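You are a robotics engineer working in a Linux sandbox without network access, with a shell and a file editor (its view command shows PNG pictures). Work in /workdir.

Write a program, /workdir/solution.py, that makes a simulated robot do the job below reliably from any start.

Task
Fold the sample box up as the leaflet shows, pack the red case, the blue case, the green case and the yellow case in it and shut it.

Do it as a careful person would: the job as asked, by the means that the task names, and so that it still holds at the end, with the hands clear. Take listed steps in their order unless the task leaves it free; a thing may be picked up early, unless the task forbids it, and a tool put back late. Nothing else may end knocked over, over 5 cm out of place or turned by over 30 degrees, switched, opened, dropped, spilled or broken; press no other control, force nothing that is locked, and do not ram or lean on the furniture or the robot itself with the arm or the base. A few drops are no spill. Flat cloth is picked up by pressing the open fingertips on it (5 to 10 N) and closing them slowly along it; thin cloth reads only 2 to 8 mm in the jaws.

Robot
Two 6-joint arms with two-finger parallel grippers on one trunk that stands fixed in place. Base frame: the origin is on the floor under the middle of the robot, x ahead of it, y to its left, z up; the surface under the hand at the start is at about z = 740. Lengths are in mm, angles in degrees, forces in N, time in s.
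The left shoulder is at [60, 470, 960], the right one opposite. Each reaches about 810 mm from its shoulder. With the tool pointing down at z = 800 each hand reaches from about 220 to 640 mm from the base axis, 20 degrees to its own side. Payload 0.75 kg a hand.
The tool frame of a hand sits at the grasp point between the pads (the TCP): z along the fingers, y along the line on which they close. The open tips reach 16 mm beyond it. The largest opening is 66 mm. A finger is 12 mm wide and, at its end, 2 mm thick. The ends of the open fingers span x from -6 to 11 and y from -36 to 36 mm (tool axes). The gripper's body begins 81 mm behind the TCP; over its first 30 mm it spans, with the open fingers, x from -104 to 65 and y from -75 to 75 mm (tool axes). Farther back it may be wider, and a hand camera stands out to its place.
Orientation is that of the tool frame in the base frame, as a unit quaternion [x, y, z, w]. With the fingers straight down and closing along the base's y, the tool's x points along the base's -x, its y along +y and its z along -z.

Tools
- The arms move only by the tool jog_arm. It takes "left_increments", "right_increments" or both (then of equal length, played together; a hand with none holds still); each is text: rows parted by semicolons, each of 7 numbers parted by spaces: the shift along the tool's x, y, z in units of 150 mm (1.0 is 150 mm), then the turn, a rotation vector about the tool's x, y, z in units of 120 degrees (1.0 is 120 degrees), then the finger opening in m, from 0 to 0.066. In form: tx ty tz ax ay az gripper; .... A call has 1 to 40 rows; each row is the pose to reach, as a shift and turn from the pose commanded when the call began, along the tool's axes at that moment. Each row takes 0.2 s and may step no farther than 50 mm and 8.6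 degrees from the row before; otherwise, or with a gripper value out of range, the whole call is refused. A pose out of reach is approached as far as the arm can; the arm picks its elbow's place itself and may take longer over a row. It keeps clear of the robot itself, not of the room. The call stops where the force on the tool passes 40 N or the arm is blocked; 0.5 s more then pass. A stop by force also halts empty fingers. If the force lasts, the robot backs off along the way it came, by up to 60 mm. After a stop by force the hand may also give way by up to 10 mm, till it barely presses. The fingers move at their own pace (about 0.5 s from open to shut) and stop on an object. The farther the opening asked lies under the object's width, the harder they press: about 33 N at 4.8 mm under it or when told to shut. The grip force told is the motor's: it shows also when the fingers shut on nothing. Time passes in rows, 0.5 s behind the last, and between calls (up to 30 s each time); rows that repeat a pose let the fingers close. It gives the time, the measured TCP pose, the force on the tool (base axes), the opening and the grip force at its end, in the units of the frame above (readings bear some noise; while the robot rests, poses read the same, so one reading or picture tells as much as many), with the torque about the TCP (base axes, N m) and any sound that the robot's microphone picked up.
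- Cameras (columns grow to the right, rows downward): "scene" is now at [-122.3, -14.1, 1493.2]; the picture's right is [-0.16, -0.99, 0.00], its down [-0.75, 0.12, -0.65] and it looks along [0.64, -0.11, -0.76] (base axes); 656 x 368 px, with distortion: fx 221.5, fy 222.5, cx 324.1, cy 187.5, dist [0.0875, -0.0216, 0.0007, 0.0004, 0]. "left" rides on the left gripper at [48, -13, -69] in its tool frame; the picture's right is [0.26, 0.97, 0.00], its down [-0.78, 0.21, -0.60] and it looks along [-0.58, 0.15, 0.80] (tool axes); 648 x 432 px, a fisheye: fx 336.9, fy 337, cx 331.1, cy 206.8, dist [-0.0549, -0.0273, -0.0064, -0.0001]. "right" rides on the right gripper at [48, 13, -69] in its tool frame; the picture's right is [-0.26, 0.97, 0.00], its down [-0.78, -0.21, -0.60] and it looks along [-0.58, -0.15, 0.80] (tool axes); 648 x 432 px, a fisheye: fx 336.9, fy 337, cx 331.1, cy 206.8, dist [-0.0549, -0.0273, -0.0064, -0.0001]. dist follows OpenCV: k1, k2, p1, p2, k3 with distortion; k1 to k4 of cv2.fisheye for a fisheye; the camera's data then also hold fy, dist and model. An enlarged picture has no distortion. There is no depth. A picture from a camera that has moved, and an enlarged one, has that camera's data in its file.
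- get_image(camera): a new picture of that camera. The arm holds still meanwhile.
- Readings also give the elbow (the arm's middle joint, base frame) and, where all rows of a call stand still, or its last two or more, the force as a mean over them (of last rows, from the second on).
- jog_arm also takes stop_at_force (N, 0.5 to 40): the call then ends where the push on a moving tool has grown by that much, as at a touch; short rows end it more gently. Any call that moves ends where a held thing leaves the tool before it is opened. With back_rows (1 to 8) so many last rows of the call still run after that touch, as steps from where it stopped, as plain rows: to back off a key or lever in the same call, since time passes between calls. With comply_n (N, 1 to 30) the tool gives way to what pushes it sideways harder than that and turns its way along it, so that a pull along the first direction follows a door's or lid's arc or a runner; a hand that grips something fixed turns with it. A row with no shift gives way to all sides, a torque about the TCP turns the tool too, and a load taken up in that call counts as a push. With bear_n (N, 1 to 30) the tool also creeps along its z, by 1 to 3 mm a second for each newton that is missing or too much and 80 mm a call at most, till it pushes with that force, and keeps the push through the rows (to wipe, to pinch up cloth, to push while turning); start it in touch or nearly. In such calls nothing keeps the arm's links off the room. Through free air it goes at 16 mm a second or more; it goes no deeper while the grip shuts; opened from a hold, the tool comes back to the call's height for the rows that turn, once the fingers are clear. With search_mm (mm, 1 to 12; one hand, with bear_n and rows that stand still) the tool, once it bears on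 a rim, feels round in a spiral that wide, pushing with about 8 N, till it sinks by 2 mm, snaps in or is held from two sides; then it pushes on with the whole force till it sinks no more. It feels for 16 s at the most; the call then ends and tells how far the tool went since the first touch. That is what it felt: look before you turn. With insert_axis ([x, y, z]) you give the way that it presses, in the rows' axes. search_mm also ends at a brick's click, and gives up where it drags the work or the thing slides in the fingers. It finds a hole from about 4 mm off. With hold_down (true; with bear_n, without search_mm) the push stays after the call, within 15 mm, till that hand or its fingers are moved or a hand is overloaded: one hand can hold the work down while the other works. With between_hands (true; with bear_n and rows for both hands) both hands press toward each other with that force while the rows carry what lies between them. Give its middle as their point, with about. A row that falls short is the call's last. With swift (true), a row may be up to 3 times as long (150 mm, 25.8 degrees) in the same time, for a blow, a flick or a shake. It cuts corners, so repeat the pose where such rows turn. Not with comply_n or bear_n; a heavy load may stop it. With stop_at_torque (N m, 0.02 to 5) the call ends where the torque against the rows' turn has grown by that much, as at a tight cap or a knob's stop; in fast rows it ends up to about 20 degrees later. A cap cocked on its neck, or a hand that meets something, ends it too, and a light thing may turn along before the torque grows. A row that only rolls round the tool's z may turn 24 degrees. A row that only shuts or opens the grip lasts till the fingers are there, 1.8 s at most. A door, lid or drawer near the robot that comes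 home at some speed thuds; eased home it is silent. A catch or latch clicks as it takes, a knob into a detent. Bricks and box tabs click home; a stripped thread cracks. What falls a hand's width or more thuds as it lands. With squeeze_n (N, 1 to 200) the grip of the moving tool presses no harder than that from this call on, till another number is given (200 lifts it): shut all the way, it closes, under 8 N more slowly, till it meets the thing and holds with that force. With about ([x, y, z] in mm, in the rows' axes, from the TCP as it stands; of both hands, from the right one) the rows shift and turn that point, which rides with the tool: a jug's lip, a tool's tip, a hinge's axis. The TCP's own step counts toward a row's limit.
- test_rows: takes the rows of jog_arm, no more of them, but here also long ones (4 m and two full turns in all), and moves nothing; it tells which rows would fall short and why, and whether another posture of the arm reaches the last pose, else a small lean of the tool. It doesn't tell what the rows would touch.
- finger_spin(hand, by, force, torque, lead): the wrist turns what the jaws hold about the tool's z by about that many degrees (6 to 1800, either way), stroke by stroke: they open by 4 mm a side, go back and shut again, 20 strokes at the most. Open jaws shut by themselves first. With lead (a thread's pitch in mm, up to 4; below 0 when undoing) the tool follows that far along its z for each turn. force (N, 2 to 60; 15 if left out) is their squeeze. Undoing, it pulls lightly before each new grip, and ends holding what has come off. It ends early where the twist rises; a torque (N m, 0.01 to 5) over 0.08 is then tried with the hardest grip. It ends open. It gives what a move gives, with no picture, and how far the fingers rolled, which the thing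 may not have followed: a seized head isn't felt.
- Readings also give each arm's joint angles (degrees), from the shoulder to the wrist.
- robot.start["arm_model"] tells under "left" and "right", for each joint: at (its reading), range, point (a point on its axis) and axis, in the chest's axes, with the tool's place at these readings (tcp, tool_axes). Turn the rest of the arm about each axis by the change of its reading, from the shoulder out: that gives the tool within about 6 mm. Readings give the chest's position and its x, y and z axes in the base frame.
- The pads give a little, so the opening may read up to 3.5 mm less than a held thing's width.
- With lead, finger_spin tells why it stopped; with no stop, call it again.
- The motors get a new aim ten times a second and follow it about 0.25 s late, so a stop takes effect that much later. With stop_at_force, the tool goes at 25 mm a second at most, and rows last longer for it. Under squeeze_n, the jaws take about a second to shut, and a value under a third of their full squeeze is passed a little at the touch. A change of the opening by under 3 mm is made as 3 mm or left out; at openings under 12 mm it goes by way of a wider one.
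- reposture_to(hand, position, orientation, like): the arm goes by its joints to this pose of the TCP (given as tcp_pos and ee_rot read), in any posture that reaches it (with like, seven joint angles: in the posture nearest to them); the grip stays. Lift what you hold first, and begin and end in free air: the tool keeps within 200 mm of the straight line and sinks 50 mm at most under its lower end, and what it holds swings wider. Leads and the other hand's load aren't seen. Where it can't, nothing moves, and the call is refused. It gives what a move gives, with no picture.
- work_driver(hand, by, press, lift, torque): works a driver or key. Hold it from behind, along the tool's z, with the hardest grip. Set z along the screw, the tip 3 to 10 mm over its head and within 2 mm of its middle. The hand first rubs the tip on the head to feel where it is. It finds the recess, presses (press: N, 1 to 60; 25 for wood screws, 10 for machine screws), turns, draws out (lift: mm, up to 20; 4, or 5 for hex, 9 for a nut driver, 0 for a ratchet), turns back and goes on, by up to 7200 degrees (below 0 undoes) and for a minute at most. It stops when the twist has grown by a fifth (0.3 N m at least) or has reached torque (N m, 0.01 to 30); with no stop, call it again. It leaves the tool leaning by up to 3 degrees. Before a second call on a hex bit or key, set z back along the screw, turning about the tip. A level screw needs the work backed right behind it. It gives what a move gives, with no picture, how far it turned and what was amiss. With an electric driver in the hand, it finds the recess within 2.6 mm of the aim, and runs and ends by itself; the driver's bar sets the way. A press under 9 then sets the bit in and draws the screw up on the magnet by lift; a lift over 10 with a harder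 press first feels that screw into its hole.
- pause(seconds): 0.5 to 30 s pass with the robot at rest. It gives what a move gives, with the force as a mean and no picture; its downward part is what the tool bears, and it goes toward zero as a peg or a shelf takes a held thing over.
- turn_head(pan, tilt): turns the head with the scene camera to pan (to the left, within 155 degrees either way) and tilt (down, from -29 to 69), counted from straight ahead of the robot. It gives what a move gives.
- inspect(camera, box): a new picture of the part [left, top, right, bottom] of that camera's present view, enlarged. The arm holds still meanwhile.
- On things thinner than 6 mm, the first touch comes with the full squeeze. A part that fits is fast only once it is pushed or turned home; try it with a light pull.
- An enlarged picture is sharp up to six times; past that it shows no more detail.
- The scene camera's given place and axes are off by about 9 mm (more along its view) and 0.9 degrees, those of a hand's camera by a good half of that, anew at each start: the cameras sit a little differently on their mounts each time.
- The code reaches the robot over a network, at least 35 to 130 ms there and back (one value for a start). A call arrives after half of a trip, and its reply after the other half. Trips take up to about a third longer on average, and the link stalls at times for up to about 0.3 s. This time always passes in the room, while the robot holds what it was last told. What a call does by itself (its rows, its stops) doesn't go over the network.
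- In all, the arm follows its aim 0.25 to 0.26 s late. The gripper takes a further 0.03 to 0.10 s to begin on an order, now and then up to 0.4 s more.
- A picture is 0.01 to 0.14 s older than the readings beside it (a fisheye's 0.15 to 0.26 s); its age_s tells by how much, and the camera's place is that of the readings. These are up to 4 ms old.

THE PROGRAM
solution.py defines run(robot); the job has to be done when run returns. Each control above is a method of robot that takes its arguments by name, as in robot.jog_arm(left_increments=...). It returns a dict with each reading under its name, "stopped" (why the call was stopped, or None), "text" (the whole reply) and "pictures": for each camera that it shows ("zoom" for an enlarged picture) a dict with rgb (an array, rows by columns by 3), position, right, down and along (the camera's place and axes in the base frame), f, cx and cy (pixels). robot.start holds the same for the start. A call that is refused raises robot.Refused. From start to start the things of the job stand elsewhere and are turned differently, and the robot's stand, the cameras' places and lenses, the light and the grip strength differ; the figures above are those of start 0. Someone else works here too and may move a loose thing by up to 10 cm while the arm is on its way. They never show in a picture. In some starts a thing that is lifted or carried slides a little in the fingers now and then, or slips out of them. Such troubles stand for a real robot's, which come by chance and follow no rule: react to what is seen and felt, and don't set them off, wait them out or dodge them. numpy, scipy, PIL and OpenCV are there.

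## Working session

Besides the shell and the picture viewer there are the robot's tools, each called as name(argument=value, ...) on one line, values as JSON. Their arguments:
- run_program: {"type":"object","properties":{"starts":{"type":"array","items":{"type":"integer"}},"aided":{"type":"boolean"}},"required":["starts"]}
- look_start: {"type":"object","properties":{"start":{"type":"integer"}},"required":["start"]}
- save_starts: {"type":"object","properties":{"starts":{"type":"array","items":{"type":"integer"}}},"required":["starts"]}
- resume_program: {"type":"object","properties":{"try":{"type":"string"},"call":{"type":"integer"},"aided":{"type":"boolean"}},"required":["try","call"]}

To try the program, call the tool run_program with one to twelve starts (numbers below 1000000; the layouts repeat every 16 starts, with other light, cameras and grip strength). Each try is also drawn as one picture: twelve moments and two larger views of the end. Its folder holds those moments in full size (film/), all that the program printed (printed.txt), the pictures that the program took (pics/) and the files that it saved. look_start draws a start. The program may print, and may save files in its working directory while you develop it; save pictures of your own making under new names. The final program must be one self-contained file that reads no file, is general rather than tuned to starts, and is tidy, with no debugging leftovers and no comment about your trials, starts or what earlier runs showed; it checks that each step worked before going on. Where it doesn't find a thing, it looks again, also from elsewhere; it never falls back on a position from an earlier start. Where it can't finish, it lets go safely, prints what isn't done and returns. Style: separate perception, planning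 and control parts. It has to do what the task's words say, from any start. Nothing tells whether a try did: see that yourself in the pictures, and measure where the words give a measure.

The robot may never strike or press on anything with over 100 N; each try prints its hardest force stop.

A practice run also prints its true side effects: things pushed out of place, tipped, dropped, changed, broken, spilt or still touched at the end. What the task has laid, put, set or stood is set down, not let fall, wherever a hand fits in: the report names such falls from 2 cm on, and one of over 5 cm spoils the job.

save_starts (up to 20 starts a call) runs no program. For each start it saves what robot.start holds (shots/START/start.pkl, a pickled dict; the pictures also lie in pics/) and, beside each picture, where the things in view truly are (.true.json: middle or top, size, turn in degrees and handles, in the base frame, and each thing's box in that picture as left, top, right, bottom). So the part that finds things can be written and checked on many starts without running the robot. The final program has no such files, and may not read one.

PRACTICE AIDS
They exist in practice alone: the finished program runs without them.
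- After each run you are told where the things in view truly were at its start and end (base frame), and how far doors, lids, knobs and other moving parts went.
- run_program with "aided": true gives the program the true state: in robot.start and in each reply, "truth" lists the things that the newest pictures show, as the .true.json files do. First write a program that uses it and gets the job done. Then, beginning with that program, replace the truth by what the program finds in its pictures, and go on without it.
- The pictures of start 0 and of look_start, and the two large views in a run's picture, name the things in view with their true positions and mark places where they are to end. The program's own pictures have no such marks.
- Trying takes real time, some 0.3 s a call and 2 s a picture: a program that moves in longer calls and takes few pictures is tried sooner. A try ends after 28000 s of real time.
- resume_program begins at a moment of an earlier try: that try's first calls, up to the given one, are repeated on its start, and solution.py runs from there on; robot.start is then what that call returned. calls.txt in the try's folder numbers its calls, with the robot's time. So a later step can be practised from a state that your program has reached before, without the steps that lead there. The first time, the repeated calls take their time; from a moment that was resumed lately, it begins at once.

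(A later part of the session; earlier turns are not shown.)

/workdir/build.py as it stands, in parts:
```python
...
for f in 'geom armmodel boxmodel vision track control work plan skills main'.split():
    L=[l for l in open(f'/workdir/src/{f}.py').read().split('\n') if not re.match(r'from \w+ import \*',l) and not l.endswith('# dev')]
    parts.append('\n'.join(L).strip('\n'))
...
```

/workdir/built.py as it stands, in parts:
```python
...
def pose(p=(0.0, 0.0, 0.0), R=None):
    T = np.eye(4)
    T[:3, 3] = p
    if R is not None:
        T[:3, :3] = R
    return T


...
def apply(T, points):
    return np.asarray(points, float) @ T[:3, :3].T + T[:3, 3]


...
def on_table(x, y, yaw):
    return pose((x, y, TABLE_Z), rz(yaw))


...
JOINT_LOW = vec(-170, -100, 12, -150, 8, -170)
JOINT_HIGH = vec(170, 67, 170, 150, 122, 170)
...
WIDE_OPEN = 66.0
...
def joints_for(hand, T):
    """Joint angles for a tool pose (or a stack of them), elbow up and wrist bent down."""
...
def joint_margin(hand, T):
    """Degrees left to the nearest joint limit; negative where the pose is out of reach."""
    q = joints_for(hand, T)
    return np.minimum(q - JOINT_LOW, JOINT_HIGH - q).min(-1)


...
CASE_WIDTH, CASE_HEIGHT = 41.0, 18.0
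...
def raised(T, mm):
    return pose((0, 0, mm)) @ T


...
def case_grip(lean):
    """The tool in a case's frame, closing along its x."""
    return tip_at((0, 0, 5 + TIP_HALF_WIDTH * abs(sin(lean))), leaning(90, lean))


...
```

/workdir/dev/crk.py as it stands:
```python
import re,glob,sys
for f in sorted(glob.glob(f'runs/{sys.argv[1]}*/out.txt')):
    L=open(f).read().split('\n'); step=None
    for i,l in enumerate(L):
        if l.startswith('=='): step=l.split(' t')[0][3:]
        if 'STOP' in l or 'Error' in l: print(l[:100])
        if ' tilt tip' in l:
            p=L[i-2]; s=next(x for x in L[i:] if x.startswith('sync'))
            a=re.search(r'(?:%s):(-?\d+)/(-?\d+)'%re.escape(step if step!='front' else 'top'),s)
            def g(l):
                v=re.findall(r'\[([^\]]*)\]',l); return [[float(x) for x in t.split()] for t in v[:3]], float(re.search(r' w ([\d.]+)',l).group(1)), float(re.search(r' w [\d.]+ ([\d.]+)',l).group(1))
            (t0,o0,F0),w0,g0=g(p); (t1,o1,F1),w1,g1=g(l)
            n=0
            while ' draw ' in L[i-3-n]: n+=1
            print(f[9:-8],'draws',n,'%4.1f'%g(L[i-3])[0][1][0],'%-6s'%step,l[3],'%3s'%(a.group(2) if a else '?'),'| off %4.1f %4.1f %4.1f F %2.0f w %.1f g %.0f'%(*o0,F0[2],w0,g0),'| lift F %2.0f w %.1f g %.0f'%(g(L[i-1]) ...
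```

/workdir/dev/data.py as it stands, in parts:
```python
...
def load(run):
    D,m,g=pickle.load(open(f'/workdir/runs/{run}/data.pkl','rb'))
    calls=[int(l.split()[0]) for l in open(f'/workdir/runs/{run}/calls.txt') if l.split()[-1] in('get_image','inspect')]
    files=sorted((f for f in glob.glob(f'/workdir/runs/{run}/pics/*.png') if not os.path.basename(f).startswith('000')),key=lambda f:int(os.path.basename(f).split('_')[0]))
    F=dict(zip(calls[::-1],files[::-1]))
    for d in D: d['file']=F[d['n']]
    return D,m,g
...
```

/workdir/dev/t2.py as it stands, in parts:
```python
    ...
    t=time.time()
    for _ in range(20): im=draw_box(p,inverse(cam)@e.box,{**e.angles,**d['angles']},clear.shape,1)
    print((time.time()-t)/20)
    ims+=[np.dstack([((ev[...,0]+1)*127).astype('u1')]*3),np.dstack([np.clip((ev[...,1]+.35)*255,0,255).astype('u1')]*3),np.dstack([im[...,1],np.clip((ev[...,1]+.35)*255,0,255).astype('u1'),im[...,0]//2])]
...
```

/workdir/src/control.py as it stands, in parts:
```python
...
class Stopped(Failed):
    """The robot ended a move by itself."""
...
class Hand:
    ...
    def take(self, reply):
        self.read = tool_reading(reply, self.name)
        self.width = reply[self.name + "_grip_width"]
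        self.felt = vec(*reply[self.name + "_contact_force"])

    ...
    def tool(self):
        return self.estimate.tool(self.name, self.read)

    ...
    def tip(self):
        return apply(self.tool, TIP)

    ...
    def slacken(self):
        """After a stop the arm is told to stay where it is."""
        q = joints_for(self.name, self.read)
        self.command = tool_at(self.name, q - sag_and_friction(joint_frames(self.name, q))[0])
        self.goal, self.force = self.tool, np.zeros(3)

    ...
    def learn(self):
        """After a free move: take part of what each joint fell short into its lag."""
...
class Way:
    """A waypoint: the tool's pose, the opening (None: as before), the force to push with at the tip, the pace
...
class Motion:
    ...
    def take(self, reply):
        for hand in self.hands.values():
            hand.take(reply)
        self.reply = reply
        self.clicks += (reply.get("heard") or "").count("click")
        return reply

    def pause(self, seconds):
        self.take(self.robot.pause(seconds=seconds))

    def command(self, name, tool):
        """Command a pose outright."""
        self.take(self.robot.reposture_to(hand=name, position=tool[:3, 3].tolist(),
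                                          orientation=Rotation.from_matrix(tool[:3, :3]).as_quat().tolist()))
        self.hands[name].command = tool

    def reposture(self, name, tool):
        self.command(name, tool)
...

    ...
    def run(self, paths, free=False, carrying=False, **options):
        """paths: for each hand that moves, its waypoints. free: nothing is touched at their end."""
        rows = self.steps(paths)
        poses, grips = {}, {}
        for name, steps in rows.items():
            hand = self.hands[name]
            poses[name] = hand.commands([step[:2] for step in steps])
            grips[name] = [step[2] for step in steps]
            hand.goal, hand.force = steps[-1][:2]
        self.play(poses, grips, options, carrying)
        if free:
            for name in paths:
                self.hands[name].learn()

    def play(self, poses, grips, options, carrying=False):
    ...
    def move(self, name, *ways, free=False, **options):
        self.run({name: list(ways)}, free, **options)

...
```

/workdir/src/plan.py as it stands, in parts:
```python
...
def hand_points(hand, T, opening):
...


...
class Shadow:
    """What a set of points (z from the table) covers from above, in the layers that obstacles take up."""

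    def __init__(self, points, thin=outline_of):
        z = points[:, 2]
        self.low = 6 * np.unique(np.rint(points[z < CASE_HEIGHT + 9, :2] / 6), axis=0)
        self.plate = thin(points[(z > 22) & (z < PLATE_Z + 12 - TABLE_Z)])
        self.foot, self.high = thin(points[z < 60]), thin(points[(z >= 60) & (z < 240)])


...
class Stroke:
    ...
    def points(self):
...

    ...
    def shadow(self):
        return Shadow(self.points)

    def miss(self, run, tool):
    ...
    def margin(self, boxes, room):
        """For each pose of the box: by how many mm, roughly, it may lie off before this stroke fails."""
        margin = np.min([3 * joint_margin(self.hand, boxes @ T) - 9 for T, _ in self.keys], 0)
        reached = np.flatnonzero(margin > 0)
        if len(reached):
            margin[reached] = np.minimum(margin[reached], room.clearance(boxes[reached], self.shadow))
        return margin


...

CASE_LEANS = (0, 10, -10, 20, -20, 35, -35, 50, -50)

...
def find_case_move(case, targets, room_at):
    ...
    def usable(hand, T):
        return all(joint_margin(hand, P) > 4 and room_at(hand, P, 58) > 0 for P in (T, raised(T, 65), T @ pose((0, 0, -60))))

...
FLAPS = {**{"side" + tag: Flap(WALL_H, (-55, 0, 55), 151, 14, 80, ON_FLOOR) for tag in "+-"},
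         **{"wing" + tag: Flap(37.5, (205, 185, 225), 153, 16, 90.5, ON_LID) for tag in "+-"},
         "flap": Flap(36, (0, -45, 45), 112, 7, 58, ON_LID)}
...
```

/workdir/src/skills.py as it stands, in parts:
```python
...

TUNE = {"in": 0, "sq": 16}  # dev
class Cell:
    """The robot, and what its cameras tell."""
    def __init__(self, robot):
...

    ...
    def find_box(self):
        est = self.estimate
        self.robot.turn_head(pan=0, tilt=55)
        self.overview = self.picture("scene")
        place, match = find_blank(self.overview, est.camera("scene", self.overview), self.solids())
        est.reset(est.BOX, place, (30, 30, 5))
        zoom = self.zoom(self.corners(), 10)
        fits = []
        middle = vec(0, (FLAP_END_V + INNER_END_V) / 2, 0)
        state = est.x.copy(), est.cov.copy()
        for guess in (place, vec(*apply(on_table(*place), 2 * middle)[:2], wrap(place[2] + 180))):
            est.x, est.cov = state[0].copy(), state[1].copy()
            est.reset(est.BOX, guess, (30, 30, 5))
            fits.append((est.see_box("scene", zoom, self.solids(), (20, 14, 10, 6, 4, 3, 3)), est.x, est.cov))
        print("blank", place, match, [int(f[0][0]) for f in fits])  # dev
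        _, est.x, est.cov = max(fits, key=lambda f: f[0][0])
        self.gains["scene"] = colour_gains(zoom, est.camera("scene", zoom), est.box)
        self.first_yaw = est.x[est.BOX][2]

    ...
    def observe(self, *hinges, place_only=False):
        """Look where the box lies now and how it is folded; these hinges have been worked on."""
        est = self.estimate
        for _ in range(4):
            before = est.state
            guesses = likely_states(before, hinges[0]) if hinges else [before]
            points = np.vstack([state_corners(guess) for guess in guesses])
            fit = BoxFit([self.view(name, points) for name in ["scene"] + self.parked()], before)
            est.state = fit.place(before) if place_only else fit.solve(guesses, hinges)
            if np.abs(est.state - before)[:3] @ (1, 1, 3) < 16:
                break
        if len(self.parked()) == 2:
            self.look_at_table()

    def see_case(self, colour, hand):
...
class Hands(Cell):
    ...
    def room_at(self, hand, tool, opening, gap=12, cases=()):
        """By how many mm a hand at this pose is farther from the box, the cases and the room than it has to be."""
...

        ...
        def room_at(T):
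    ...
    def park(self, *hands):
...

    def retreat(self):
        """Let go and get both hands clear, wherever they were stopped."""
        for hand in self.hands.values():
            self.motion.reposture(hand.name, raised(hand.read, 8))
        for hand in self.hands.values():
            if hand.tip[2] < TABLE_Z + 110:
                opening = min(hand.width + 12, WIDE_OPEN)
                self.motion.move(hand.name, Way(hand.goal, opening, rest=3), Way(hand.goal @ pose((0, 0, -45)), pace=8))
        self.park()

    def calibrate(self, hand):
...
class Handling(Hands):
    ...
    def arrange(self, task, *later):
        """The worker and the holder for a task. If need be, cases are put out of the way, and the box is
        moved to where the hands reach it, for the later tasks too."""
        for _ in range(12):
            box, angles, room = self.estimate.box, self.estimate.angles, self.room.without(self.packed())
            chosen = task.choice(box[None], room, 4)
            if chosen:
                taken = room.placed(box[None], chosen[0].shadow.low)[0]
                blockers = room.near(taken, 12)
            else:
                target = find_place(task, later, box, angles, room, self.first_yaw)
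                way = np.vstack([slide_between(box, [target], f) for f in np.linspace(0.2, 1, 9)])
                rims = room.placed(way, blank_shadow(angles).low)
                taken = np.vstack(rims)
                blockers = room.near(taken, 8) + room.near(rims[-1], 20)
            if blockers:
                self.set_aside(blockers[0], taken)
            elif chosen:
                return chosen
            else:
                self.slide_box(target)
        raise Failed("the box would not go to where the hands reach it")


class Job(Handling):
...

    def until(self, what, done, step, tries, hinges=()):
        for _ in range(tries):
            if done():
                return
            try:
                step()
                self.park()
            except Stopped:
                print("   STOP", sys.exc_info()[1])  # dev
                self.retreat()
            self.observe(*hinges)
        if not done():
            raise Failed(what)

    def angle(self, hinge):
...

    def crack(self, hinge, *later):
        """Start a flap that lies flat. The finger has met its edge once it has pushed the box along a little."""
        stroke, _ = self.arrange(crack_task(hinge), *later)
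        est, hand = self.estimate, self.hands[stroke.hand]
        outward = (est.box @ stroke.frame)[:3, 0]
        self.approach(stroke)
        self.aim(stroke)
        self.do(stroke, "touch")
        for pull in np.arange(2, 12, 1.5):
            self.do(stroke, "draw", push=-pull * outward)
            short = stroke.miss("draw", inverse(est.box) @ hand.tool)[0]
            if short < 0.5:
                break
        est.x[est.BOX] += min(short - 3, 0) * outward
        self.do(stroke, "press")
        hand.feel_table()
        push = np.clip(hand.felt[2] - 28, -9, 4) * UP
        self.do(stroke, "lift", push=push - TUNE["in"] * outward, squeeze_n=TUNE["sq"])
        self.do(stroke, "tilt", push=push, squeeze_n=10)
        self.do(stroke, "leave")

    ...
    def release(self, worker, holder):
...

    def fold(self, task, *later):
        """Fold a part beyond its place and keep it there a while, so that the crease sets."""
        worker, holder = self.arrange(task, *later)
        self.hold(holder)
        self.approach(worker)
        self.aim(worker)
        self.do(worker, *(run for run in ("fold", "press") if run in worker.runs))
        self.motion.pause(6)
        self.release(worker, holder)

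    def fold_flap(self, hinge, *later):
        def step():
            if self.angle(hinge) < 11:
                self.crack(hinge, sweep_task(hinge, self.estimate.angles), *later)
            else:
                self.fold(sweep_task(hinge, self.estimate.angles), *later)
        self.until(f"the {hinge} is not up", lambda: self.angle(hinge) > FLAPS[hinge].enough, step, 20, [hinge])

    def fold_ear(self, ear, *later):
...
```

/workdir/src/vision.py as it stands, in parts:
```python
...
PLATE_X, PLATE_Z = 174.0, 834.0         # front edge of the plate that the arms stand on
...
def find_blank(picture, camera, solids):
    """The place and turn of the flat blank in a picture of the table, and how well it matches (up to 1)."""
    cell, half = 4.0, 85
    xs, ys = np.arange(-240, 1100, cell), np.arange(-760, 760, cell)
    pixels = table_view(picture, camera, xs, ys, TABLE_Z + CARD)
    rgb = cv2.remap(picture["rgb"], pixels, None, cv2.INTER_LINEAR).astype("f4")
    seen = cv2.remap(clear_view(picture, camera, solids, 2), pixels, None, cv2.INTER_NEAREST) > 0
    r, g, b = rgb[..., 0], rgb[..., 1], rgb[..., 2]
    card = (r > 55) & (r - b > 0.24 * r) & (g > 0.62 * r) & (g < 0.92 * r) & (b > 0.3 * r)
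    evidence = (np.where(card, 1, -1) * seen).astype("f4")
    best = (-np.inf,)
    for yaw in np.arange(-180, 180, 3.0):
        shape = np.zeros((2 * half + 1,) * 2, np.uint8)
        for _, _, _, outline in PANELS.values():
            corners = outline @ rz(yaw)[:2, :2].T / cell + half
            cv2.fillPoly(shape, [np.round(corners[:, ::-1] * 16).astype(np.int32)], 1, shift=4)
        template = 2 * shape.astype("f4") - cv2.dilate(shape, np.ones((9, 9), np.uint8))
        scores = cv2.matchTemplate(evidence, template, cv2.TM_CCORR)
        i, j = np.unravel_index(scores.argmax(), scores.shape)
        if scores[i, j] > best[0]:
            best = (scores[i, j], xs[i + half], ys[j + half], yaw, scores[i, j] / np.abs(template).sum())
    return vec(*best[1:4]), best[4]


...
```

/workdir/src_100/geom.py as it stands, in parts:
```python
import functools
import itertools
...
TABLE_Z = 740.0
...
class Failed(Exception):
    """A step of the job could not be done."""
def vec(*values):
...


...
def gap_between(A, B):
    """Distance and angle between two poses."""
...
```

resume_program(try="111_start54", call=544, aided=true)

```text
start 54: the program ran to its end; ended at 1099 s after 157 calls; force stops 1, the hardest at 40 N; side effects: none; picture: runs/116_start54/film.png
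truly, at the start (base frame, mm): sample box middle [411.0, -74.0, 741.0], turned 29.0 degrees; red case middle [455.0, -388.0, 749.0], turned 10.0 degrees; sample box inside top [410.0, -72.0, 743.0], turned 29.0 degrees; blue case middle [613.0, -345.0, 749.0], turned -150.0 degrees; green case middle [548.0, 344.0, 749.0], turned -155.0 degrees; yellow case middle [569.0, 172.0, 749.0], turned -6.0 degrees; sample box lid middle [316.0, 95.0, 741.0], turned to -0.0 degrees (shut 90.0, open 0.0); sample box back wall middle [362.0, 13.0, 741.0], turned to -0.0 degrees (shut 90.0, open 0.0); sample box right lid wing middle [405.0, 148.0, 741.0], turned to 0.0 degrees (shut 90.0, open 0.0); sample box left front ear middle [362.0, -218.0, 741.0], turned to -0.0 degrees (shut 90.0, open 0.0); sample box right back ear middle [462.0, 68.0, 741.0], turned to 0.0 degrees (shut 90.0, open 0.0); sample box lid flap middle [272.0, 173.0, 741.0], turned to 0.0 degrees (shut 90.0, open 0.0); sample box left lid wing middle [224.0, 46.0, 741.0], turned to 0.0 degrees (shut 90.0, open 0.0); sample box left back ear middle [263.0, -44.0, 741.0], turned to 0.0 degrees (shut 90.0, open 0.0); sample box inner wall middle [485.0, -205.0, 741.0], turned to 0.0 degrees (shut 90.0, open 0.0); sample box wall top middle [472.0, -183.0, 741.0], turned to -0.0 degrees (shut 90.0, open 0.0)
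truly, at the end (base frame, mm): sample box middle [408.0, -86.0, 741.0], turned 9.0 degrees; red case middle [448.0, -96.0, 752.0], turned 10.0 degrees; sample box inside top [408.0, -84.0, 743.0], turned 9.0 degrees; blue case middle [370.0, -106.0, 752.0], turned -80.0 degrees; green case middle [438.0, -43.0, 752.0], turned -172.0 degrees; yellow case middle [362.0, -53.0, 752.0], turned -82.0 degrees; sample box lid flap middle [364.0, 193.0, 747.0], turned to 18.2 degrees (shut 90.0, open 0.0); sample box wall top middle [420.0, -158.0, 787.0], turned to 89.0 degrees (shut 90.0, open 0.0); sample box front wall middle [420.0, -162.0, 764.0], turned to 89.3 degrees (shut 90.0, open 0.0); sample box inner wall middle [419.0, -155.0, 765.0], turned to 90.1 degrees (shut 90.0, open 0.0); sample box left side middle [318.0, -100.0, 764.0], turned to 89.1 degrees (shut 90.0, open 0.0); sample box left lid wing middle [276.0, 92.0, 748.0], turned to 22.1 degrees (shut 90.0, open 0.0); sample box lid middle [378.0, 105.0, 741.0], turned to -0.0 degrees (shut 90.0, open 0.0); sample box right lid wing middle [479.0, 124.0, 747.0], turned to 19.5 degrees (shut 90.0, open 0.0)
truly, parts that move: sample box lid turns from 90 (shut) to 0 (open) degrees: -0 at the start, -0.1 to 0.2 on the way, -0 at the end; sample box back wall turns from 90 (shut) to 0 (open) degrees: -0 at the start, -0.2 to 0.1 on the way, 0 at the end; sample box right lid wing turns from 90 (shut) to 0 (open) degrees: 0 at the start, 0 to 48 on the way, 19.5 at the end; sample box left front ear turns from 90 (shut) to 0 (open) degrees: -0 at the start, -0 to 89.6 on the way, 89.6 at the end; sample box right back ear turns from 90 (shut) to 0 (open) degrees: 0 at the start, 0 to 86.3 on the way,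 86.3 at the end; sample box lid flap turns from 90 (shut) to 0 (open) degrees: 0 at the start, 0 to 46.4 on the way, 18.2 at the end; sample box left lid wing turns from 90 (shut) to 0 (open) degrees: 0 at the start, 0 to 51 on the way, 22.1 at the end; sample box left back ear turns from 90 (shut) to 0 (open) degrees: 0 at the start, 0 to 92.1 on the way, 91.5 at the end
```

```bash
cd /workdir; python3 dev/crk.py $(ls runs | tail -1)
```

```text
start54 draws 3 -2.0 wing-  l  22 | off -0.4 -2.7  0.4 F 24 w 65.5 g 0 | lift F 30 w 49.7 g 18 | off  5.7 F 27 w 42.7 g 8
start54 draws 2  0.1 wing+  l   9 | off  0.4  1.6 -0.7 F 23 w 65.8 g 0 | lift F 24 w 31.1 g 0 | off -4.5 F 24 w 30.4 g 0
start54 draws 2 -0.0 wing+  l  19 | off  0.1  2.0 -1.0 F 24 w 65.5 g 0 | lift F 20 w 36.8 g 14 | off  2.9 F 19 w 34.3 g 6
   STOP stopped in row 1 (left hand): the force on the tool passed its limit at 40 N (the readings a
start54 draws 4  0.1 flap   l  18 | off -0.0 -1.2 -0.2 F 30 w 65.5 g 0 | lift F 24 w 35.3 g 12 | off  8.8 F 24 w 34.6 g 8
```

```bash
cd /workdir; cat > /tmp/a.py <<'E'
import sys,pickle,glob,re,json
sys.path.insert(0,'/workdir/dev'); import os; os.chdir('/tmp')
from harness import *
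import builtins; print=builtins._print
def best(x,y,yaw,leans):
    case=on_table(x,y,yaw); out=[]
    for q in (0,90,180,270):
        for lean in leans:
            T=case@pose(R=rz(q))@case_grip(lean)
            if apply(T,BODY_POINTS['left'])[:,2].min()-TABLE_Z-8<0: continue
            m=joint_margin('left',np.array([T,raised(T,65),T@pose((0,0,-60))]))
            out.append((m.min(),lean,q,m))
    return max(out,key=lambda t:t[0])
for leans in (CASE_LEANS,range(-50,51,5)):
  for r in (600,640,660,680,700,720,740,760):
    print(r,[ '%5.1f(%d)'%best(60+r,470,yaw,leans)[:2] for yaw in (0,10,20,30,45)])
print(best(741,383,0,range(-50,51,5)))
T=on_table(741,383,0)@pose(R=rz(90))@case_grip(35); print(joints_for('left',T)); T=on_table(741,383,0)@pose(R=rz(270))@case_grip(35); print(joints_for('left',T))
R=[]
for p in glob.glob('/workdir/shots/*/pics/*scene*.true.json')+glob.glob('/workdir/shots/*/*scene*.true.json'):
    t=json.load(open(p)); t=t if isinstance(t,list) else t.get('things',t)
    for k in t:
        if 'case' in k['name']:
            x,y=k['centre'][:2]; R.append((round(np.hypot(x-60,abs(y)-470)),x,y,k.get('yaw'),int(p.split('/')[3])%16))
print(sorted(set(R))[::-1][:12])
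E
python3 /tmp/a.py
```

```text
600 [' 16.1(20)', ' 15.8(20)', ' 16.1(-20)', ' 18.7(-35)', ' 14.8(-35)']
640 [' 11.6(35)', ' 14.1(35)', ' 14.0(-35)', ' 12.8(50)', '  7.3(50)']
660 [' 11.4(35)', ' 11.6(-35)', ' 12.1(50)', '  9.5(50)', '  3.1(50)']
680 ['  7.1(35)', '  7.4(-35)', '  8.7(50)', '  5.7(50)', ' -2.1(50)']
700 ['  1.7(35)', '  3.0(50)', '  4.7(50)', '  1.2(50)', '-10.4(50)']
720 [' -4.2(50)', '  2.3(50)', ' -0.1(50)', ' -4.9(50)', '-11.6(0)']
740 [' -2.3(50)', ' -3.3(50)', ' -6.9(50)', '-11.6(0)', '-11.6(0)']
760 ['-11.1(50)', '-11.6(0)', '-11.6(0)', '-11.6(0)', '-11.6(0)']
600 [' 18.5(25)', ' 18.2(25)', ' 19.1(30)', ' 18.9(-40)', ' 14.9(40)']
640 [' 13.3(30)', ' 14.1(35)', ' 14.4(40)', ' 12.9(45)', '  7.6(45)']
660 [' 11.4(35)', ' 11.6(-35)', ' 12.1(50)', '  9.5(50)', '  3.1(50)']
680 ['  8.4(40)', '  9.1(-40)', '  8.7(50)', '  5.7(50)', ' -2.1(50)']
700 ['  4.6(40)', '  5.8(45)', '  4.7(50)', '  1.2(50)', '-10.4(50)']
720 ['  1.5(45)', '  2.3(50)', ' -0.1(50)', ' -4.9(50)', '-11.6(0)']
740 [' -2.3(50)', ' -3.3(50)', ' -6.9(50)', '-11.6(0)', '-11.6(0)']
760 ['-11.1(50)', '-11.6(0)', '-11.6(0)', '-11.6(0)', '-11.6(0)']
(np.float64(8.065523967506373), -40, 90, array([8.1, 8.8, 9.9]))
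[ -6.2  81.   11.3  -4.2 122.4 172.7]
[ -8.8  61.8  52.2   9.6  31.7 -15.5]
[(687, 741.0, 383.0, 92.0, 14), (642, 660.0, 243.0, 155.0, 13), (634, 640.0, -215.0, 4.0, 7), (612, 646.0, -294.0, 93.0, 12), (611, 645.0, -295.0, 93.0, 12), (595, 599.0, -217.0, 70.0, 14), (590, 569.0, 172.0, -6.0, 6), (582, 598.0, -248.0, -10.0, 2), (580, 624.0, -335.0, 89.0, 5), (568, 614.0, -344.0, -150.0, 6), (567, 613.0, -345.0, -150.0, 6), (552, 575.0, 270.0, 176.0, 4)]
```

```bash
cd /workdir; python3 - <<'E'
def sub(p,*pairs):
    p='/workdir/src/'+p; s=open(p).read()
    for a,b in pairs:
        assert s.count(a)==1,(p,a,s.count(a)); s=s.replace(a,b)
    open(p,'w').write(s)
open('/workdir/dev/sub.py','w').write('''def sub(p,*pairs):
    p='/workdir/src/'+p; s=open(p).read()
    for a,b in pairs:
        assert s.count(a)==1,(p,a,s.count(a)); s=s.replace(a,b)
    open(p,'w').write(s)
''')
sub('control.py',
('''        self.take(self.robot.reposture_to(hand=name, position=tool[:3, 3].tolist(),
                                          orientation=Rotation.from_matrix(tool[:3, :3]).as_quat().tolist()))
        self.hands[name].command = tool
''','''        orientation = Rotation.from_matrix(tool[:3, :3]).as_quat().tolist()
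        if self.take(self.robot.reposture_to(hand=name, position=tool[:3, 3].tolist(), orientation=orientation))["stopped"]:
            self.halt(self.reply["stopped"])
        self.hands[name].command = tool

    def halt(self, reason):
        for hand in self.hands.values():
            hand.slacken()
        raise Stopped(reason)
'''),
('''                    for hand in self.hands.values():
                        hand.slacken()
                    raise Stopped(stopped)
''','''                    self.halt(stopped)
'''),
('''        if free:
            for name in paths:
                self.hands[name].learn()
''','''        for name in paths if free else ():
            hand = self.hands[name]
            if (vec(*gap_between(hand.command, hand.read)) > (22, 4)).any():
                print("   RESYNC", name, gap_between(hand.command, hand.read))  # dev
                self.command(name, hand.command)
            hand.learn()
'''))
sub('plan.py',
('''    def __init__(self, points, thin=outline_of):
        z = points[:, 2]
        self.low = 6 * np.unique(np.rint(points[z < CASE_HEIGHT + 9, :2] / 6), axis=0)
        self.plate = thin(points[(z > 22) & (z < PLATE_Z + 12 - TABLE_Z)])
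''','''    def __init__(self, points, thin=outline_of, widest=None):
        z, widest = points[:, 2], points if widest is None else widest
        self.low = 6 * np.unique(np.rint(points[z < CASE_HEIGHT + 9, :2] / 6), axis=0)
        self.plate = thin(widest[(widest[:, 2] > 22) & (widest[:, 2] < PLATE_Z + 12 - TABLE_Z)])
'''),
('''    """What a set of points (z from the table) covers from above, in the layers that obstacles take up."""
''','''    """What a set of points (z from the table) covers from above, in the layers that obstacles take up.
    The robot keeps its hands off its own plate as if they were at their widest."""
'''),
('''        return Shadow(self.points)
''','''        return Shadow(self.points, widest=np.vstack([hand_points(self.hand, T, WIDE_OPEN) for T, _ in self.keys]))
'''),
('''        margin = np.min([3 * joint_margin(self.hand, boxes @ T) - 9 for T, _ in self.keys], 0)
''','''        q = np.unwrap([joints_for(self.hand, boxes @ T) for T, _ in self.keys], axis=0, period=360)
        margin = 3 * np.minimum(q - JOINT_LOW, JOINT_HIGH - q).min((0, 2)) - 9
'''),
('CASE_LEANS = (0, 10, -10, 20, -20, 35, -35, 50, -50)','CASE_LEANS = (0, 10, -10, 20, -20, 30, -30, 40, -40, 50, -50)'),
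('joint_margin(hand, P) > 4 and room_at(hand, P, 58) > 0','joint_margin(hand, P) > 3 and room_at(hand, P, WIDE_OPEN) > 0'),
)
sub('skills.py',
('''TUNE = {"in": 0, "sq": 16}  # dev
''',''),
('''push=push - TUNE["in"] * outward, squeeze_n=TUNE["sq"])''','''push=push - 5 * outward, squeeze_n=(17, 24)[self.made["crack"] % 2])
        self.made["crack"] += 1'''),
('''        for hand in self.hands.values():
            self.motion.reposture(hand.name, raised(hand.read, 8))
        for hand in self.hands.values():
            if hand.tip[2] < TABLE_Z + 110:
                opening = min(hand.width + 12, WIDE_OPEN)
                self.motion.move(hand.name, Way(hand.goal, opening, rest=3), Way(hand.goal @ pose((0, 0, -45)), pace=8))
        self.park()
''','''        for _ in range(4):
            with contextlib.suppress(Stopped):
                for hand in self.hands.values():
                    self.motion.reposture(hand.name, raised(hand.read, 8))
                for hand in self.hands.values():
                    if hand.tip[2] < TABLE_Z + 110:
                        opening = min(hand.width + 12, WIDE_OPEN)
                        self.motion.move(hand.name, Way(hand.goal, opening, rest=3), Way(hand.goal @ pose((0, 0, -45)), pace=8))
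                return self.park()
        raise Failed("the hands are caught")
'''),
('''        for _ in range(12):
            box, angles''','''        for _ in range(20):
            box, angles'''),
('''    def until(self, what, done, step, tries, hinges=()):
''','''    def until(self, what, done, step, tries, hinges=()):
        self.made = collections.Counter()       # the strokes of each kind that this step has taken
'''),
('''        self.motion.pause(6)
        self.release(worker, holder)
''','''        self.motion.pause(6)
        self.made["fold"] += 1
        self.release(worker, holder)
'''),
('''        self.until(f"the {hinge} is not up", lambda: self.angle(hinge) > FLAPS[hinge].enough, step, 20, [hinge])
''','''
        def up():
            return self.angle(hinge) > FLAPS[hinge].enough - np.clip(self.made["fold"] - 2, 0, 5)
        self.until(f"the {hinge} is not up", up, step, 24, [hinge])
'''),
('place, match = find_blank','place = find_blank'),
('print("blank", place, match,','print("blank", place,'),
)
sub('vision.py',
('"""The place and turn of the flat blank in a picture of the table, and how well it matches (up to 1)."""','"""The place and turn of the flat blank in a picture of the table."""'),
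(', yaw, scores[i, j] / np.abs(template).sum())\n    return vec(*best[1:4]), best[4]',', yaw)\n    return vec(*best[1:])'))
sub('geom.py',('import functools','import collections\nimport contextlib\nimport functools'))
E
python3 -c "import numpy; print(numpy.__version__)"; python3 build.py; cp dev/full.py solution.py; cat dev/sum.py
```

```text
2.3.5
unused: []
unknown: []
2409 lines; longest 144
import re,glob,sys
for f in sorted(glob.glob(f'runs/{sys.argv[1]}*/out.txt')):
    L=open(f).read().split('\n'); out=[]; cur=None
    for l in L:
        if l.startswith('=='): cur=[l.split(' t ')[0][3:].replace('front ear','fe').replace('back ear','be')]; out.append(cur)
        elif cur is None: continue
        elif 'STOP' in l: cur.append('STOP' if 'force' in l else 'STOP('+l[8:70]+')')
        elif ' tilt tip' in l: cur.append('c')
        elif 'slid to' in l: cur.append('s')
        elif '   grip ' in l: cur.append('g'+l.split()[1][0]+('!' if abs(float(l.split()[3])-40)>4 else ''))
        elif ' fold tip' in l: cur.append('F')
        elif ' crease tip' in l: cur.append('cr')
        elif ' roll tip' in l: cur.append('R')
        elif ' rock tip' in l: cur.append('rock')
        elif 'stuck' in l: cur.append('stuck')
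        if 'click' in l: cur.append('*')
    print(f[5:-8],' | '.join(' '.join(c) for c in out))
    print('    ',[l for l in L if l.startswith('sync')][-1][:150] if any(l.startswith('sync') for l in L) else '', *[l for l in L if 'Error' in l or l.startswith('geom.Failed') or l.startswith('control.')])
```

run_program(starts=[58,60,61,63,78], aided=true)

```text
start 58: the program ran to its end; ended at 1560 s after 906 calls; force stops 0; side effects: none; picture: runs/117_start58/film.png
truly, at the start (base frame, mm): sample box middle [357.0, -25.0, 741.0], turned -8.0 degrees; red case middle [339.0, -344.0, 749.0], turned -161.0 degrees; sample box inside top [357.0, -24.0, 743.0], turned -8.0 degrees; blue case middle [376.0, -268.0, 749.0], turned 156.0 degrees; green case middle [276.0, 315.0, 749.0], turned 180.0 degrees; yellow case middle [474.0, 343.0, 749.0], turned -114.0 degrees; sample box lid middle [383.0, 166.0, 741.0], turned to 0.0 degrees (shut 90.0, open 0.0); sample box lid flap middle [395.0, 255.0, 741.0], turned to 0.0 degrees (shut 90.0, open 0.0); sample box left lid wing middle [280.0, 183.0, 741.0], turned to 0.0 degrees (shut 90.0, open 0.0); sample box back wall middle [370.0, 73.0, 741.0], turned to -0.0 degrees (shut 90.0, open 0.0); sample box right lid wing middle [487.0, 155.0, 741.0], turned to 0.0 degrees (shut 90.0, open 0.0); sample box front wall middle [343.0, -124.0, 741.0], turned to -0.0 degrees (shut 90.0, open 0.0); sample box wall top middle [340.0, -149.0, 741.0], turned to -0.0 degrees (shut 90.0, open 0.0); sample box inner wall middle [336.0, -175.0, 741.0], turned to 0.0 degrees (shut 90.0, open 0.0); sample box left back ear middle [257.0, 88.0, 741.0], turned to 0.0 degrees (shut 90.0, open 0.0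); sample box left front ear middle [230.0, -111.0, 741.0], turned to -0.0 degrees (shut 90.0, open 0.0)
truly, at the end (base frame, mm): sample box middle [368.0, -44.0, 741.0], turned -1.0 degrees; yellow case middle [331.0, -11.0, 752.0], turned 179.0 degrees; sample box wall top middle [367.0, -117.0, 787.0], turned to 88.5 degrees (shut 90.0, open 0.0); sample box front wall middle [367.0, -121.0, 764.0], turned to 89.3 degrees (shut 90.0, open 0.0); sample box inner wall middle [367.0, -113.0, 765.0], turned to 90.6 degrees (shut 90.0, open 0.0); sample box lid flap middle [367.0, -109.0, 766.0], turned to 86.2 degrees (shut 90.0, open 0.0); notebook middle [666.0, 540.0, 774.0], turned -95.0 degrees
truly, parts that move: sample box lid turns from 90 (shut) to 0 (open) degrees: 0 at the start, -2.3 to 93.4 on the way, 93.4 at the end; sample box lid flap turns from 90 (shut) to 0 (open) degrees: 0 at the start, -0.1 to 111.7 on the way, 86.2 at the end; sample box left lid wing turns from 90 (shut) to 0 (open) degrees: 0 at the start, 0 to 161.3 on the way, 94.9 at the end; sample box back wall turns from 90 (shut) to 0 (open) degrees: -0 at the start, -0.6 to 90.6 on the way, 87.3 at the end; sample box right lid wing turns from 90 (shut) to 0 (open) degrees: 0 at the start, 0 to 172 on the way, 101.3 at the end; sample box front wall turns from 90 (shut) to 0 (open) degrees: -0 at the start, -0.2 to 90.6 on the way, 89.3 at the end; sample box wall top turns from 90 (shut) to 0 (open) degrees: -0 at the start, -0 to 97 on the way, 88.5 at the end; sample box inner wall turns from 90 (shut) to 0 (open) degrees: 0 at the start, -0.1 to 109.5 on the way, 90.6 at the end

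start 60: the program ran to its end; ended at 1501 s after 938 calls; force stops 0; side effects: none; picture: runs/117_start60/film.png
truly, at the start (base frame, mm): sample box middle [480.0, -7.0, 741.0], turned -5.0 degrees; red case middle [469.0, -319.0, 749.0], turned -1.0 degrees; sample box inside top [480.0, -6.0, 743.0], turned -5.0 degrees; blue case middle [645.0, -295.0, 749.0], turned 93.0 degrees; green case middle [312.0, 267.0, 749.0], turned 81.0 degrees; yellow case middle [314.0, 409.0, 749.0], turned -173.0 degrees; sample box left front ear middle [356.0, -98.0, 741.0], turned to -0.0 degrees (shut 90.0, open 0.0); sample box left side middle [366.0, 3.0, 741.0], turned to 0.0 degrees (shut 90.0, open 0.0); sample box front wall middle [470.0, -106.0, 741.0], turned to -0.0 degrees (shut 90.0, open 0.0); sample box wall top middle [468.0, -132.0, 741.0], turned to -0.0 degrees (shut 90.0, open 0.0); sample box inner wall middle [465.0, -157.0, 741.0], turned to 0.0 degrees (shut 90.0, open 0.0); sample box left back ear middle [375.0, 102.0, 741.0], turned to 0.0 degrees (shut 90.0, open 0.0); sample box left lid wing middle [394.0, 198.0, 741.0], turned to 0.0 degrees (shut 90.0, open 0.0); sample box lid middle [498.0, 185.0, 741.0], turned to 0.0 degrees (shut 90.0, open 0.0); sample box back wall middle [489.0, 91.0, 741.0], turned to -0.0 degrees (shut 90.0, open 0.0); sample box right front ear middle [583.0, -119.0, 741.0], turned to -0.0 degrees (shut 90.0, open 0.0)
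truly, at the end (base frame, mm): yellow case middle [341.0, -28.0, 752.0], turned 179.0 degrees; sample box wall top middle [377.0, -135.0, 787.0], turned to 88.0 degrees (shut 90.0, open 0.0); sample box front wall middle [377.0, -138.0, 764.0], turned to 89.3 degrees (shut 90.0, open 0.0); sample box inner wall middle [377.0, -131.0, 765.0], turned to 91.1 degrees (shut 90.0, open 0.0); sample box left side middle [287.0, -59.0, 764.0], turned to 89.2 degrees (shut 90.0, open 0.0); sample box left lid wing middle [293.0, -55.0, 769.0], turned to 94.5 degrees (shut 90.0, open 0.0); sample box lid middle [379.0, -54.0, 786.0], turned to 93.3 degrees (shut 90.0, open 0.0)
truly, parts that move: sample box left front ear turns from 90 (shut) to 0 (open) degrees: -0 at the start, -30.6 to 140.3 on the way, 89.6 at the end; sample box left side turns from 90 (shut) to 0 (open) degrees: 0 at the start, 0 to 147.3 on the way, 89.2 at the end; sample box front wall turns from 90 (shut) to 0 (open) degrees: -0 at the start, -0.2 to 90.6 on the way, 89.3 at the end; sample box wall top turns from 90 (shut) to 0 (open) degrees: -0 at the start, -0 to 97.3 on the way, 88 at the end; sample box inner wall turns from 90 (shut) to 0 (open) degrees: 0 at the start, 0 to 109.9 on the way, 91.1 at the end; sample box left back ear turns from 90 (shut) to 0 (open) degrees: 0 at the start, -30.5 to 152.1 on the way, 89.3 at the end; sample box left lid wing turns from 90 (shut) to 0 (open) degrees: 0 at the start, 0 to 160.3 on the way, 94.5 at the end; sample box lid turns from 90 (shut) to 0 (open) degrees: 0 at the start, -1.5 to 93.3 on the way, 93.3 at the end

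start 61: the program ran to its end; ended at 1497 s after 920 calls; force stops 2, the hardest at 40 N; side effects: none; picture: runs/117_start61/film.png
truly, at the start (base frame, mm): sample box middle [346.0, -18.0, 741.0], turned 5.0 degrees; red case middle [544.0, -477.0, 749.0], turned 180.0 degrees; sample box inside top [346.0, -16.0, 743.0], turned 5.0 degrees; blue case middle [479.0, -336.0, 749.0], turned -168.0 degrees; green case middle [419.0, 388.0, 749.0], turned -29.0 degrees; yellow case middle [660.0, 243.0, 749.0], turned 155.0 degrees; sample box back wall middle [338.0, 81.0, 741.0], turned to -0.0 degrees (shut 90.0, open 0.0); sample box inner wall middle [358.0, -168.0, 741.0], turned to 0.0 degrees (shut 90.0, open 0.0); sample box lid middle [331.0, 175.0, 741.0], turned to 0.0 degrees (shut 90.0, open 0.0); sample box right back ear middle [452.0, 90.0, 741.0], turned to 0.0 degrees (shut 90.0, open 0.0); sample box wall top middle [356.0, -142.0, 741.0], turned to -0.0 degrees (shut 90.0, open 0.0); sample box left back ear middle [225.0, 71.0, 741.0], turned to 0.0 degrees (shut 90.0, open 0.0); sample box front wall middle [354.0, -117.0, 741.0], turned to -0.0 degrees (shut 90.0, open 0.0); sample box right lid wing middle [434.0, 186.0, 741.0], turned to 0.0 degrees (shut 90.0, open 0.0); sample box left lid wing middle [227.0, 169.0, 741.0], turned to 0.0 degrees (shut 90.0, open 0.0); sample box right side middle [460.0, -9.0, 741.0], turned to 0.0 degrees (shut 90.0, open 0.0)
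truly, at the end (base frame, mm): yellow case middle [364.0, 6.0, 752.0], turned 81.0 degrees; sample box wall top middle [384.0, -101.0, 787.0], turned to 88.8 degrees (shut 90.0, open 0.0); sample box front wall middle [384.0, -105.0, 764.0], turned to 89.3 degrees (shut 90.0, open 0.0); sample box inner wall middle [385.0, -98.0, 765.0], turned to 90.3 degrees (shut 90.0, open 0.0); sample box lid flap middle [386.0, -93.0, 769.0], turned to 86.8 degrees (shut 90.0, open 0.0)
truly, parts that move: sample box back wall turns from 90 (shut) to 0 (open) degrees: -0 at the start, -0.2 to 90.6 on the way, 87.2 at the end; sample box inner wall turns from 90 (shut) to 0 (open) degrees: 0 at the start, -0.1 to 107.1 on the way, 90.3 at the end; sample box lid turns from 90 (shut) to 0 (open) degrees: 0 at the start, -1 to 92.7 on the way, 92.7 at the end; sample box right back ear turns from 90 (shut) to 0 (open) degrees: 0 at the start, -31.5 to 154.3 on the way, 89.4 at the end; sample box wall top turns from 90 (shut) to 0 (open) degrees: -0 at the start, -0 to 90.5 on the way, 88.8 at the end; sample box left back ear turns from 90 (shut) to 0 (open) degrees: 0 at the start, -17.8 to 158 on the way, 89.3 at the end; sample box front wall turns from 90 (shut) to 0 (open) degrees: -0 at the start, -0.2 to 90.6 on the way, 89.3 at the end; sample box right lid wing turns from 90 (shut) to 0 (open) degrees: 0 at the start, 0 to 172 on the way, 101.5 at the end

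start 63: the program ran to its end; ended at 1439 s after 902 calls; force stops 0; side effects: none; picture: runs/117_start63/film.png
truly, at the start (base frame, mm): sample box middle [353.0, -50.0, 741.0], turned 32.0 degrees; red case middle [488.0, -337.0, 749.0], turned -137.0 degrees; sample box inside top [352.0, -49.0, 743.0], turned 32.0 degrees; blue case middle [491.0, -461.0, 749.0], turned 74.0 degrees; green case middle [399.0, 306.0, 749.0], turned -23.0 degrees; yellow case middle [511.0, 247.0, 749.0], turned -82.0 degrees; sample box left front ear middle [309.0, -197.0, 741.0], turned to -0.0 degrees (shut 90.0, open 0.0); sample box wall top middle [419.0, -157.0, 741.0], turned to -0.0 degrees (shut 90.0, open 0.0); sample box inner wall middle [432.0, -178.0, 741.0], turned to 0.0 degrees (shut 90.0, open 0.0); sample box front wall middle [405.0, -135.0, 741.0], turned to -0.0 degrees (shut 90.0, open 0.0); sample box left side middle [256.0, -110.0, 741.0], turned to 0.0 degrees (shut 90.0, open 0.0); sample box right front ear middle [504.0, -77.0, 741.0], turned to -0.0 degrees (shut 90.0, open 0.0); sample box lid middle [252.0, 114.0, 741.0], turned to 0.0 degrees (shut 90.0, open 0.0); sample box back wall middle [301.0, 34.0, 741.0], turned to -0.0 degrees (shut 90.0, open 0.0); sample box right lid wing middle [339.0, 171.0, 741.0], turned to 0.0 degrees (shut 90.0, open 0.0); sample box lid flap middle [205.0, 190.0, 741.0], turned to 0.0 degrees (shut 90.0, open 0.0)
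truly, at the end (base frame, mm): sample box middle [422.0, -53.0, 741.0], turned 7.0 degrees; red case middle [463.0, -71.0, 752.0], turned -83.0 degrees; yellow case middle [381.0, -35.0, 752.0], turned -84.0 degrees; sample box wall top middle [431.0, -126.0, 787.0], turned to 88.8 degrees (shut 90.0, open 0.0); sample box front wall middle [432.0, -129.0, 764.0], turned to 89.3 degrees (shut 90.0, open 0.0); sample box inner wall middle [431.0, -122.0, 765.0], turned to 90.3 degrees (shut 90.0, open 0.0); sample box lid flap middle [430.0, -118.0, 766.0], turned to 85.9 degrees (shut 90.0, open 0.0); sample box left side middle [331.0, -65.0, 764.0], turned to 89.3 degrees (shut 90.0, open 0.0); notebook middle [666.0, 490.0, 774.0], turned -95.0 degrees; sample box left lid wing middle [336.0, -59.0, 768.0], turned to 93.9 degrees (shut 90.0, open 0.0); stack of paper middle [671.0, 500.0, 756.0], turned -88.0 degrees
truly, parts that move: sample box left front ear turns from 90 (shut) to 0 (open) degrees: -0 at the start, -25.5 to 137.3 on the way, 89.6 at the end; sample box wall top turns from 90 (shut) to 0 (open) degrees: -0 at the start, -0 to 97.8 on the way, 88.8 at the end; sample box inner wall turns from 90 (shut) to 0 (open) degrees: 0 at the start, 0 to 110.7 on the way, 90.3 at the end; sample box front wall turns from 90 (shut) to 0 (open) degrees: -0 at the start, -0.2 to 90.6 on the way, 89.3 at the end; sample box left side turns from 90 (shut) to 0 (open) degrees: 0 at the start, 0 to 147.1 on the way, 89.3 at the end; sample box right front ear turns from 90 (shut) to 0 (open) degrees: -0 at the start, -19.6 to 141.4 on the way, 89.6 at the end; sample box lid turns from 90 (shut) to 0 (open) degrees: 0 at the start, -0.8 to 93.7 on the way,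 93.7 at the end; sample box back wall turns from 90 (shut) to 0 (open) degrees: -0 at the start, -0.2 to 90.6 on the way, 87.3 at the end

start 78: the program ran to its end; ended at 1518 s after 943 calls; force stops 1, the hardest at 43 N; side effects: none; picture: runs/117_start78/film.png
truly, at the start (base frame, mm): sample box middle [399.0, 67.0, 741.0], turned 13.0 degrees; red case middle [485.0, -226.0, 749.0], turned -149.0 degrees; sample box inside top [399.0, 68.0, 743.0], turned 13.0 degrees; blue case middle [599.0, -217.0, 749.0], turned 70.0 degrees; green case middle [741.0, 383.0, 749.0], turned 92.0 degrees; yellow case middle [542.0, 337.0, 749.0], turned 125.0 degrees; sample box left front ear middle [310.0, -57.0, 741.0], turned to -0.0 degrees (shut 90.0, open 0.0); sample box inner wall middle [432.0, -80.0, 741.0], turned to 0.0 degrees (shut 90.0, open 0.0); sample box wall top middle [426.0, -55.0, 741.0], turned to -0.0 degrees (shut 90.0, open 0.0); sample box front wall middle [421.0, -30.0, 741.0], turned to -0.0 degrees (shut 90.0, open 0.0); sample box left side middle [288.0, 42.0, 741.0], turned to 0.0 degrees (shut 90.0, open 0.0); sample box left back ear middle [266.0, 138.0, 741.0], turned to 0.0 degrees (shut 90.0, open 0.0); sample box back wall middle [377.0, 164.0, 741.0], turned to -0.0 degrees (shut 90.0, open 0.0); sample box left lid wing middle [255.0, 236.0, 741.0], turned to 0.0 degrees (shut 90.0, open 0.0); sample box lid middle [357.0, 255.0, 741.0], turned to 0.0 degrees (shut 90.0, open 0.0); sample box right front ear middle [532.0, -8.0, 741.0], turned to -0.0 degrees (shut 90.0, open 0.0)
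truly, at the end (base frame, mm): sample box middle [355.0, 5.0, 741.0], turned 3.0 degrees; red case middle [393.0, -17.0, 752.0], turned -87.0 degrees; yellow case middle [316.0, 33.0, 752.0], turned 92.0 degrees; sample box back wall middle [351.0, 83.0, 764.0], turned to 87.4 degrees (shut 90.0, open 0.0); sample box wall top middle [358.0, -68.0, 787.0], turned to 89.2 degrees (shut 90.0, open 0.0); sample box right back ear middle [417.0, 82.0, 764.0], turned to 89.4 degrees (shut 90.0, open 0.0); sample box front wall middle [359.0, -71.0, 764.0], turned to 89.3 degrees (shut 90.0, open 0.0); sample box inner wall middle [358.0, -64.0, 764.0], turned to 89.9 degrees (shut 90.0, open 0.0); sample box lid flap middle [358.0, -60.0, 765.0], turned to 85.5 degrees (shut 90.0, open 0.0)
truly, parts that move: sample box left front ear turns from 90 (shut) to 0 (open) degrees: -0 at the start, -28.4 to 137.9 on the way, 89.6 at the end; sample box inner wall turns from 90 (shut) to 0 (open) degrees: 0 at the start, 0 to 110.3 on the way, 89.9 at the end; sample box wall top turns from 90 (shut) to 0 (open) degrees: -0 at the start, -0 to 97.7 on the way, 89.2 at the end; sample box front wall turns from 90 (shut) to 0 (open) degrees: -0 at the start, -0.2 to 90.6 on the way, 89.3 at the end; sample box left side turns from 90 (shut) to 0 (open) degrees: 0 at the start, 0 to 146.8 on the way, 89.2 at the end; sample box left back ear turns from 90 (shut) to 0 (open) degrees: 0 at the start, -28.3 to 157.4 on the way, 89.4 at the end; sample box back wall turns from 90 (shut) to 0 (open) degrees: -0 at the start, -0.5 to 90.6 on the way, 87.4 at the end; sample box left lid wing turns from 90 (shut) to 0 (open) degrees: 0 at the start, 0 to 165.4 on the way, 97.3 at the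 end
```

```bash
cd /workdir; python3 dev/sum.py 117
```

```text
117_start58 side+ c F | side- s c F | be+ s F | be- F | fe+ F | fe- F | front gb c gr cr R rock rock * | red gr! gr | blue gb | green gg | yellow gy | wing- s c F | wing+ c F | flap c F | lid F F
     sync 906 [369. -42.  -0.] err [ 0.7 -0.9  0.2]  lid:94/93 flap:61/86 back:89/87 fe+:85/90
117_start60 side+ s s c F | side- c F | be+ gg s F | be- F | fe+ F | fe- F | front c cr R * | red gr | blue gb | green gg | yellow gy | wing- s c F | wing+ c F | flap c F | lid F F
     sync 938 [381. -54.  -1.] err [1.7 1.  0.6]  fe-:102/90 lid:93/93 back:88/87 flap:75/86
117_start61 side+ STOP c F | side- s c F | be+ s F | be- F | fe+ F | fe- F | front c cr R * | red gr | blue gb STOP(stopped in row 4 (right hand): the held thing left the tool; t) | green gg | yellow gy | wing- s c STOP c F | wing+ c F | flap c F | lid F F
     sync 920 [396. -27.  -9.] err [-0.9 -0.7  0.3]  back:89/87 lid:92/93 top:96/89 be-:94/89 flap:69/87
117_start63 side+ c F | side- c F | be+ F | be- s F | fe+ s F | fe- F | front c gr! cr R rock rock * | red gr | blue gb | green gg | yellow gy | wing- s c F | wing+ c F | flap c F | lid F F
     sync 902 [422. -54.   7.] err [0.1 0.8 0.6]  lid:93/94 back:88/87 flap:68/86
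117_start78 side+ STOP F | side- c c F | be+ F | be- F | fe+ s s F | fe- F | front c cr R rock rock * | red gr | blue gb | green gg gg | yellow gy | wing- c s F | wing+ c F | flap c F | lid F F
     sync 943 [358.   9.   3.] err [-0.8  1.9  0.7]  fe-:83/90 back:89/87 wing-:92/97 lid:94/94 fe+:82/90 flap:60/86
```

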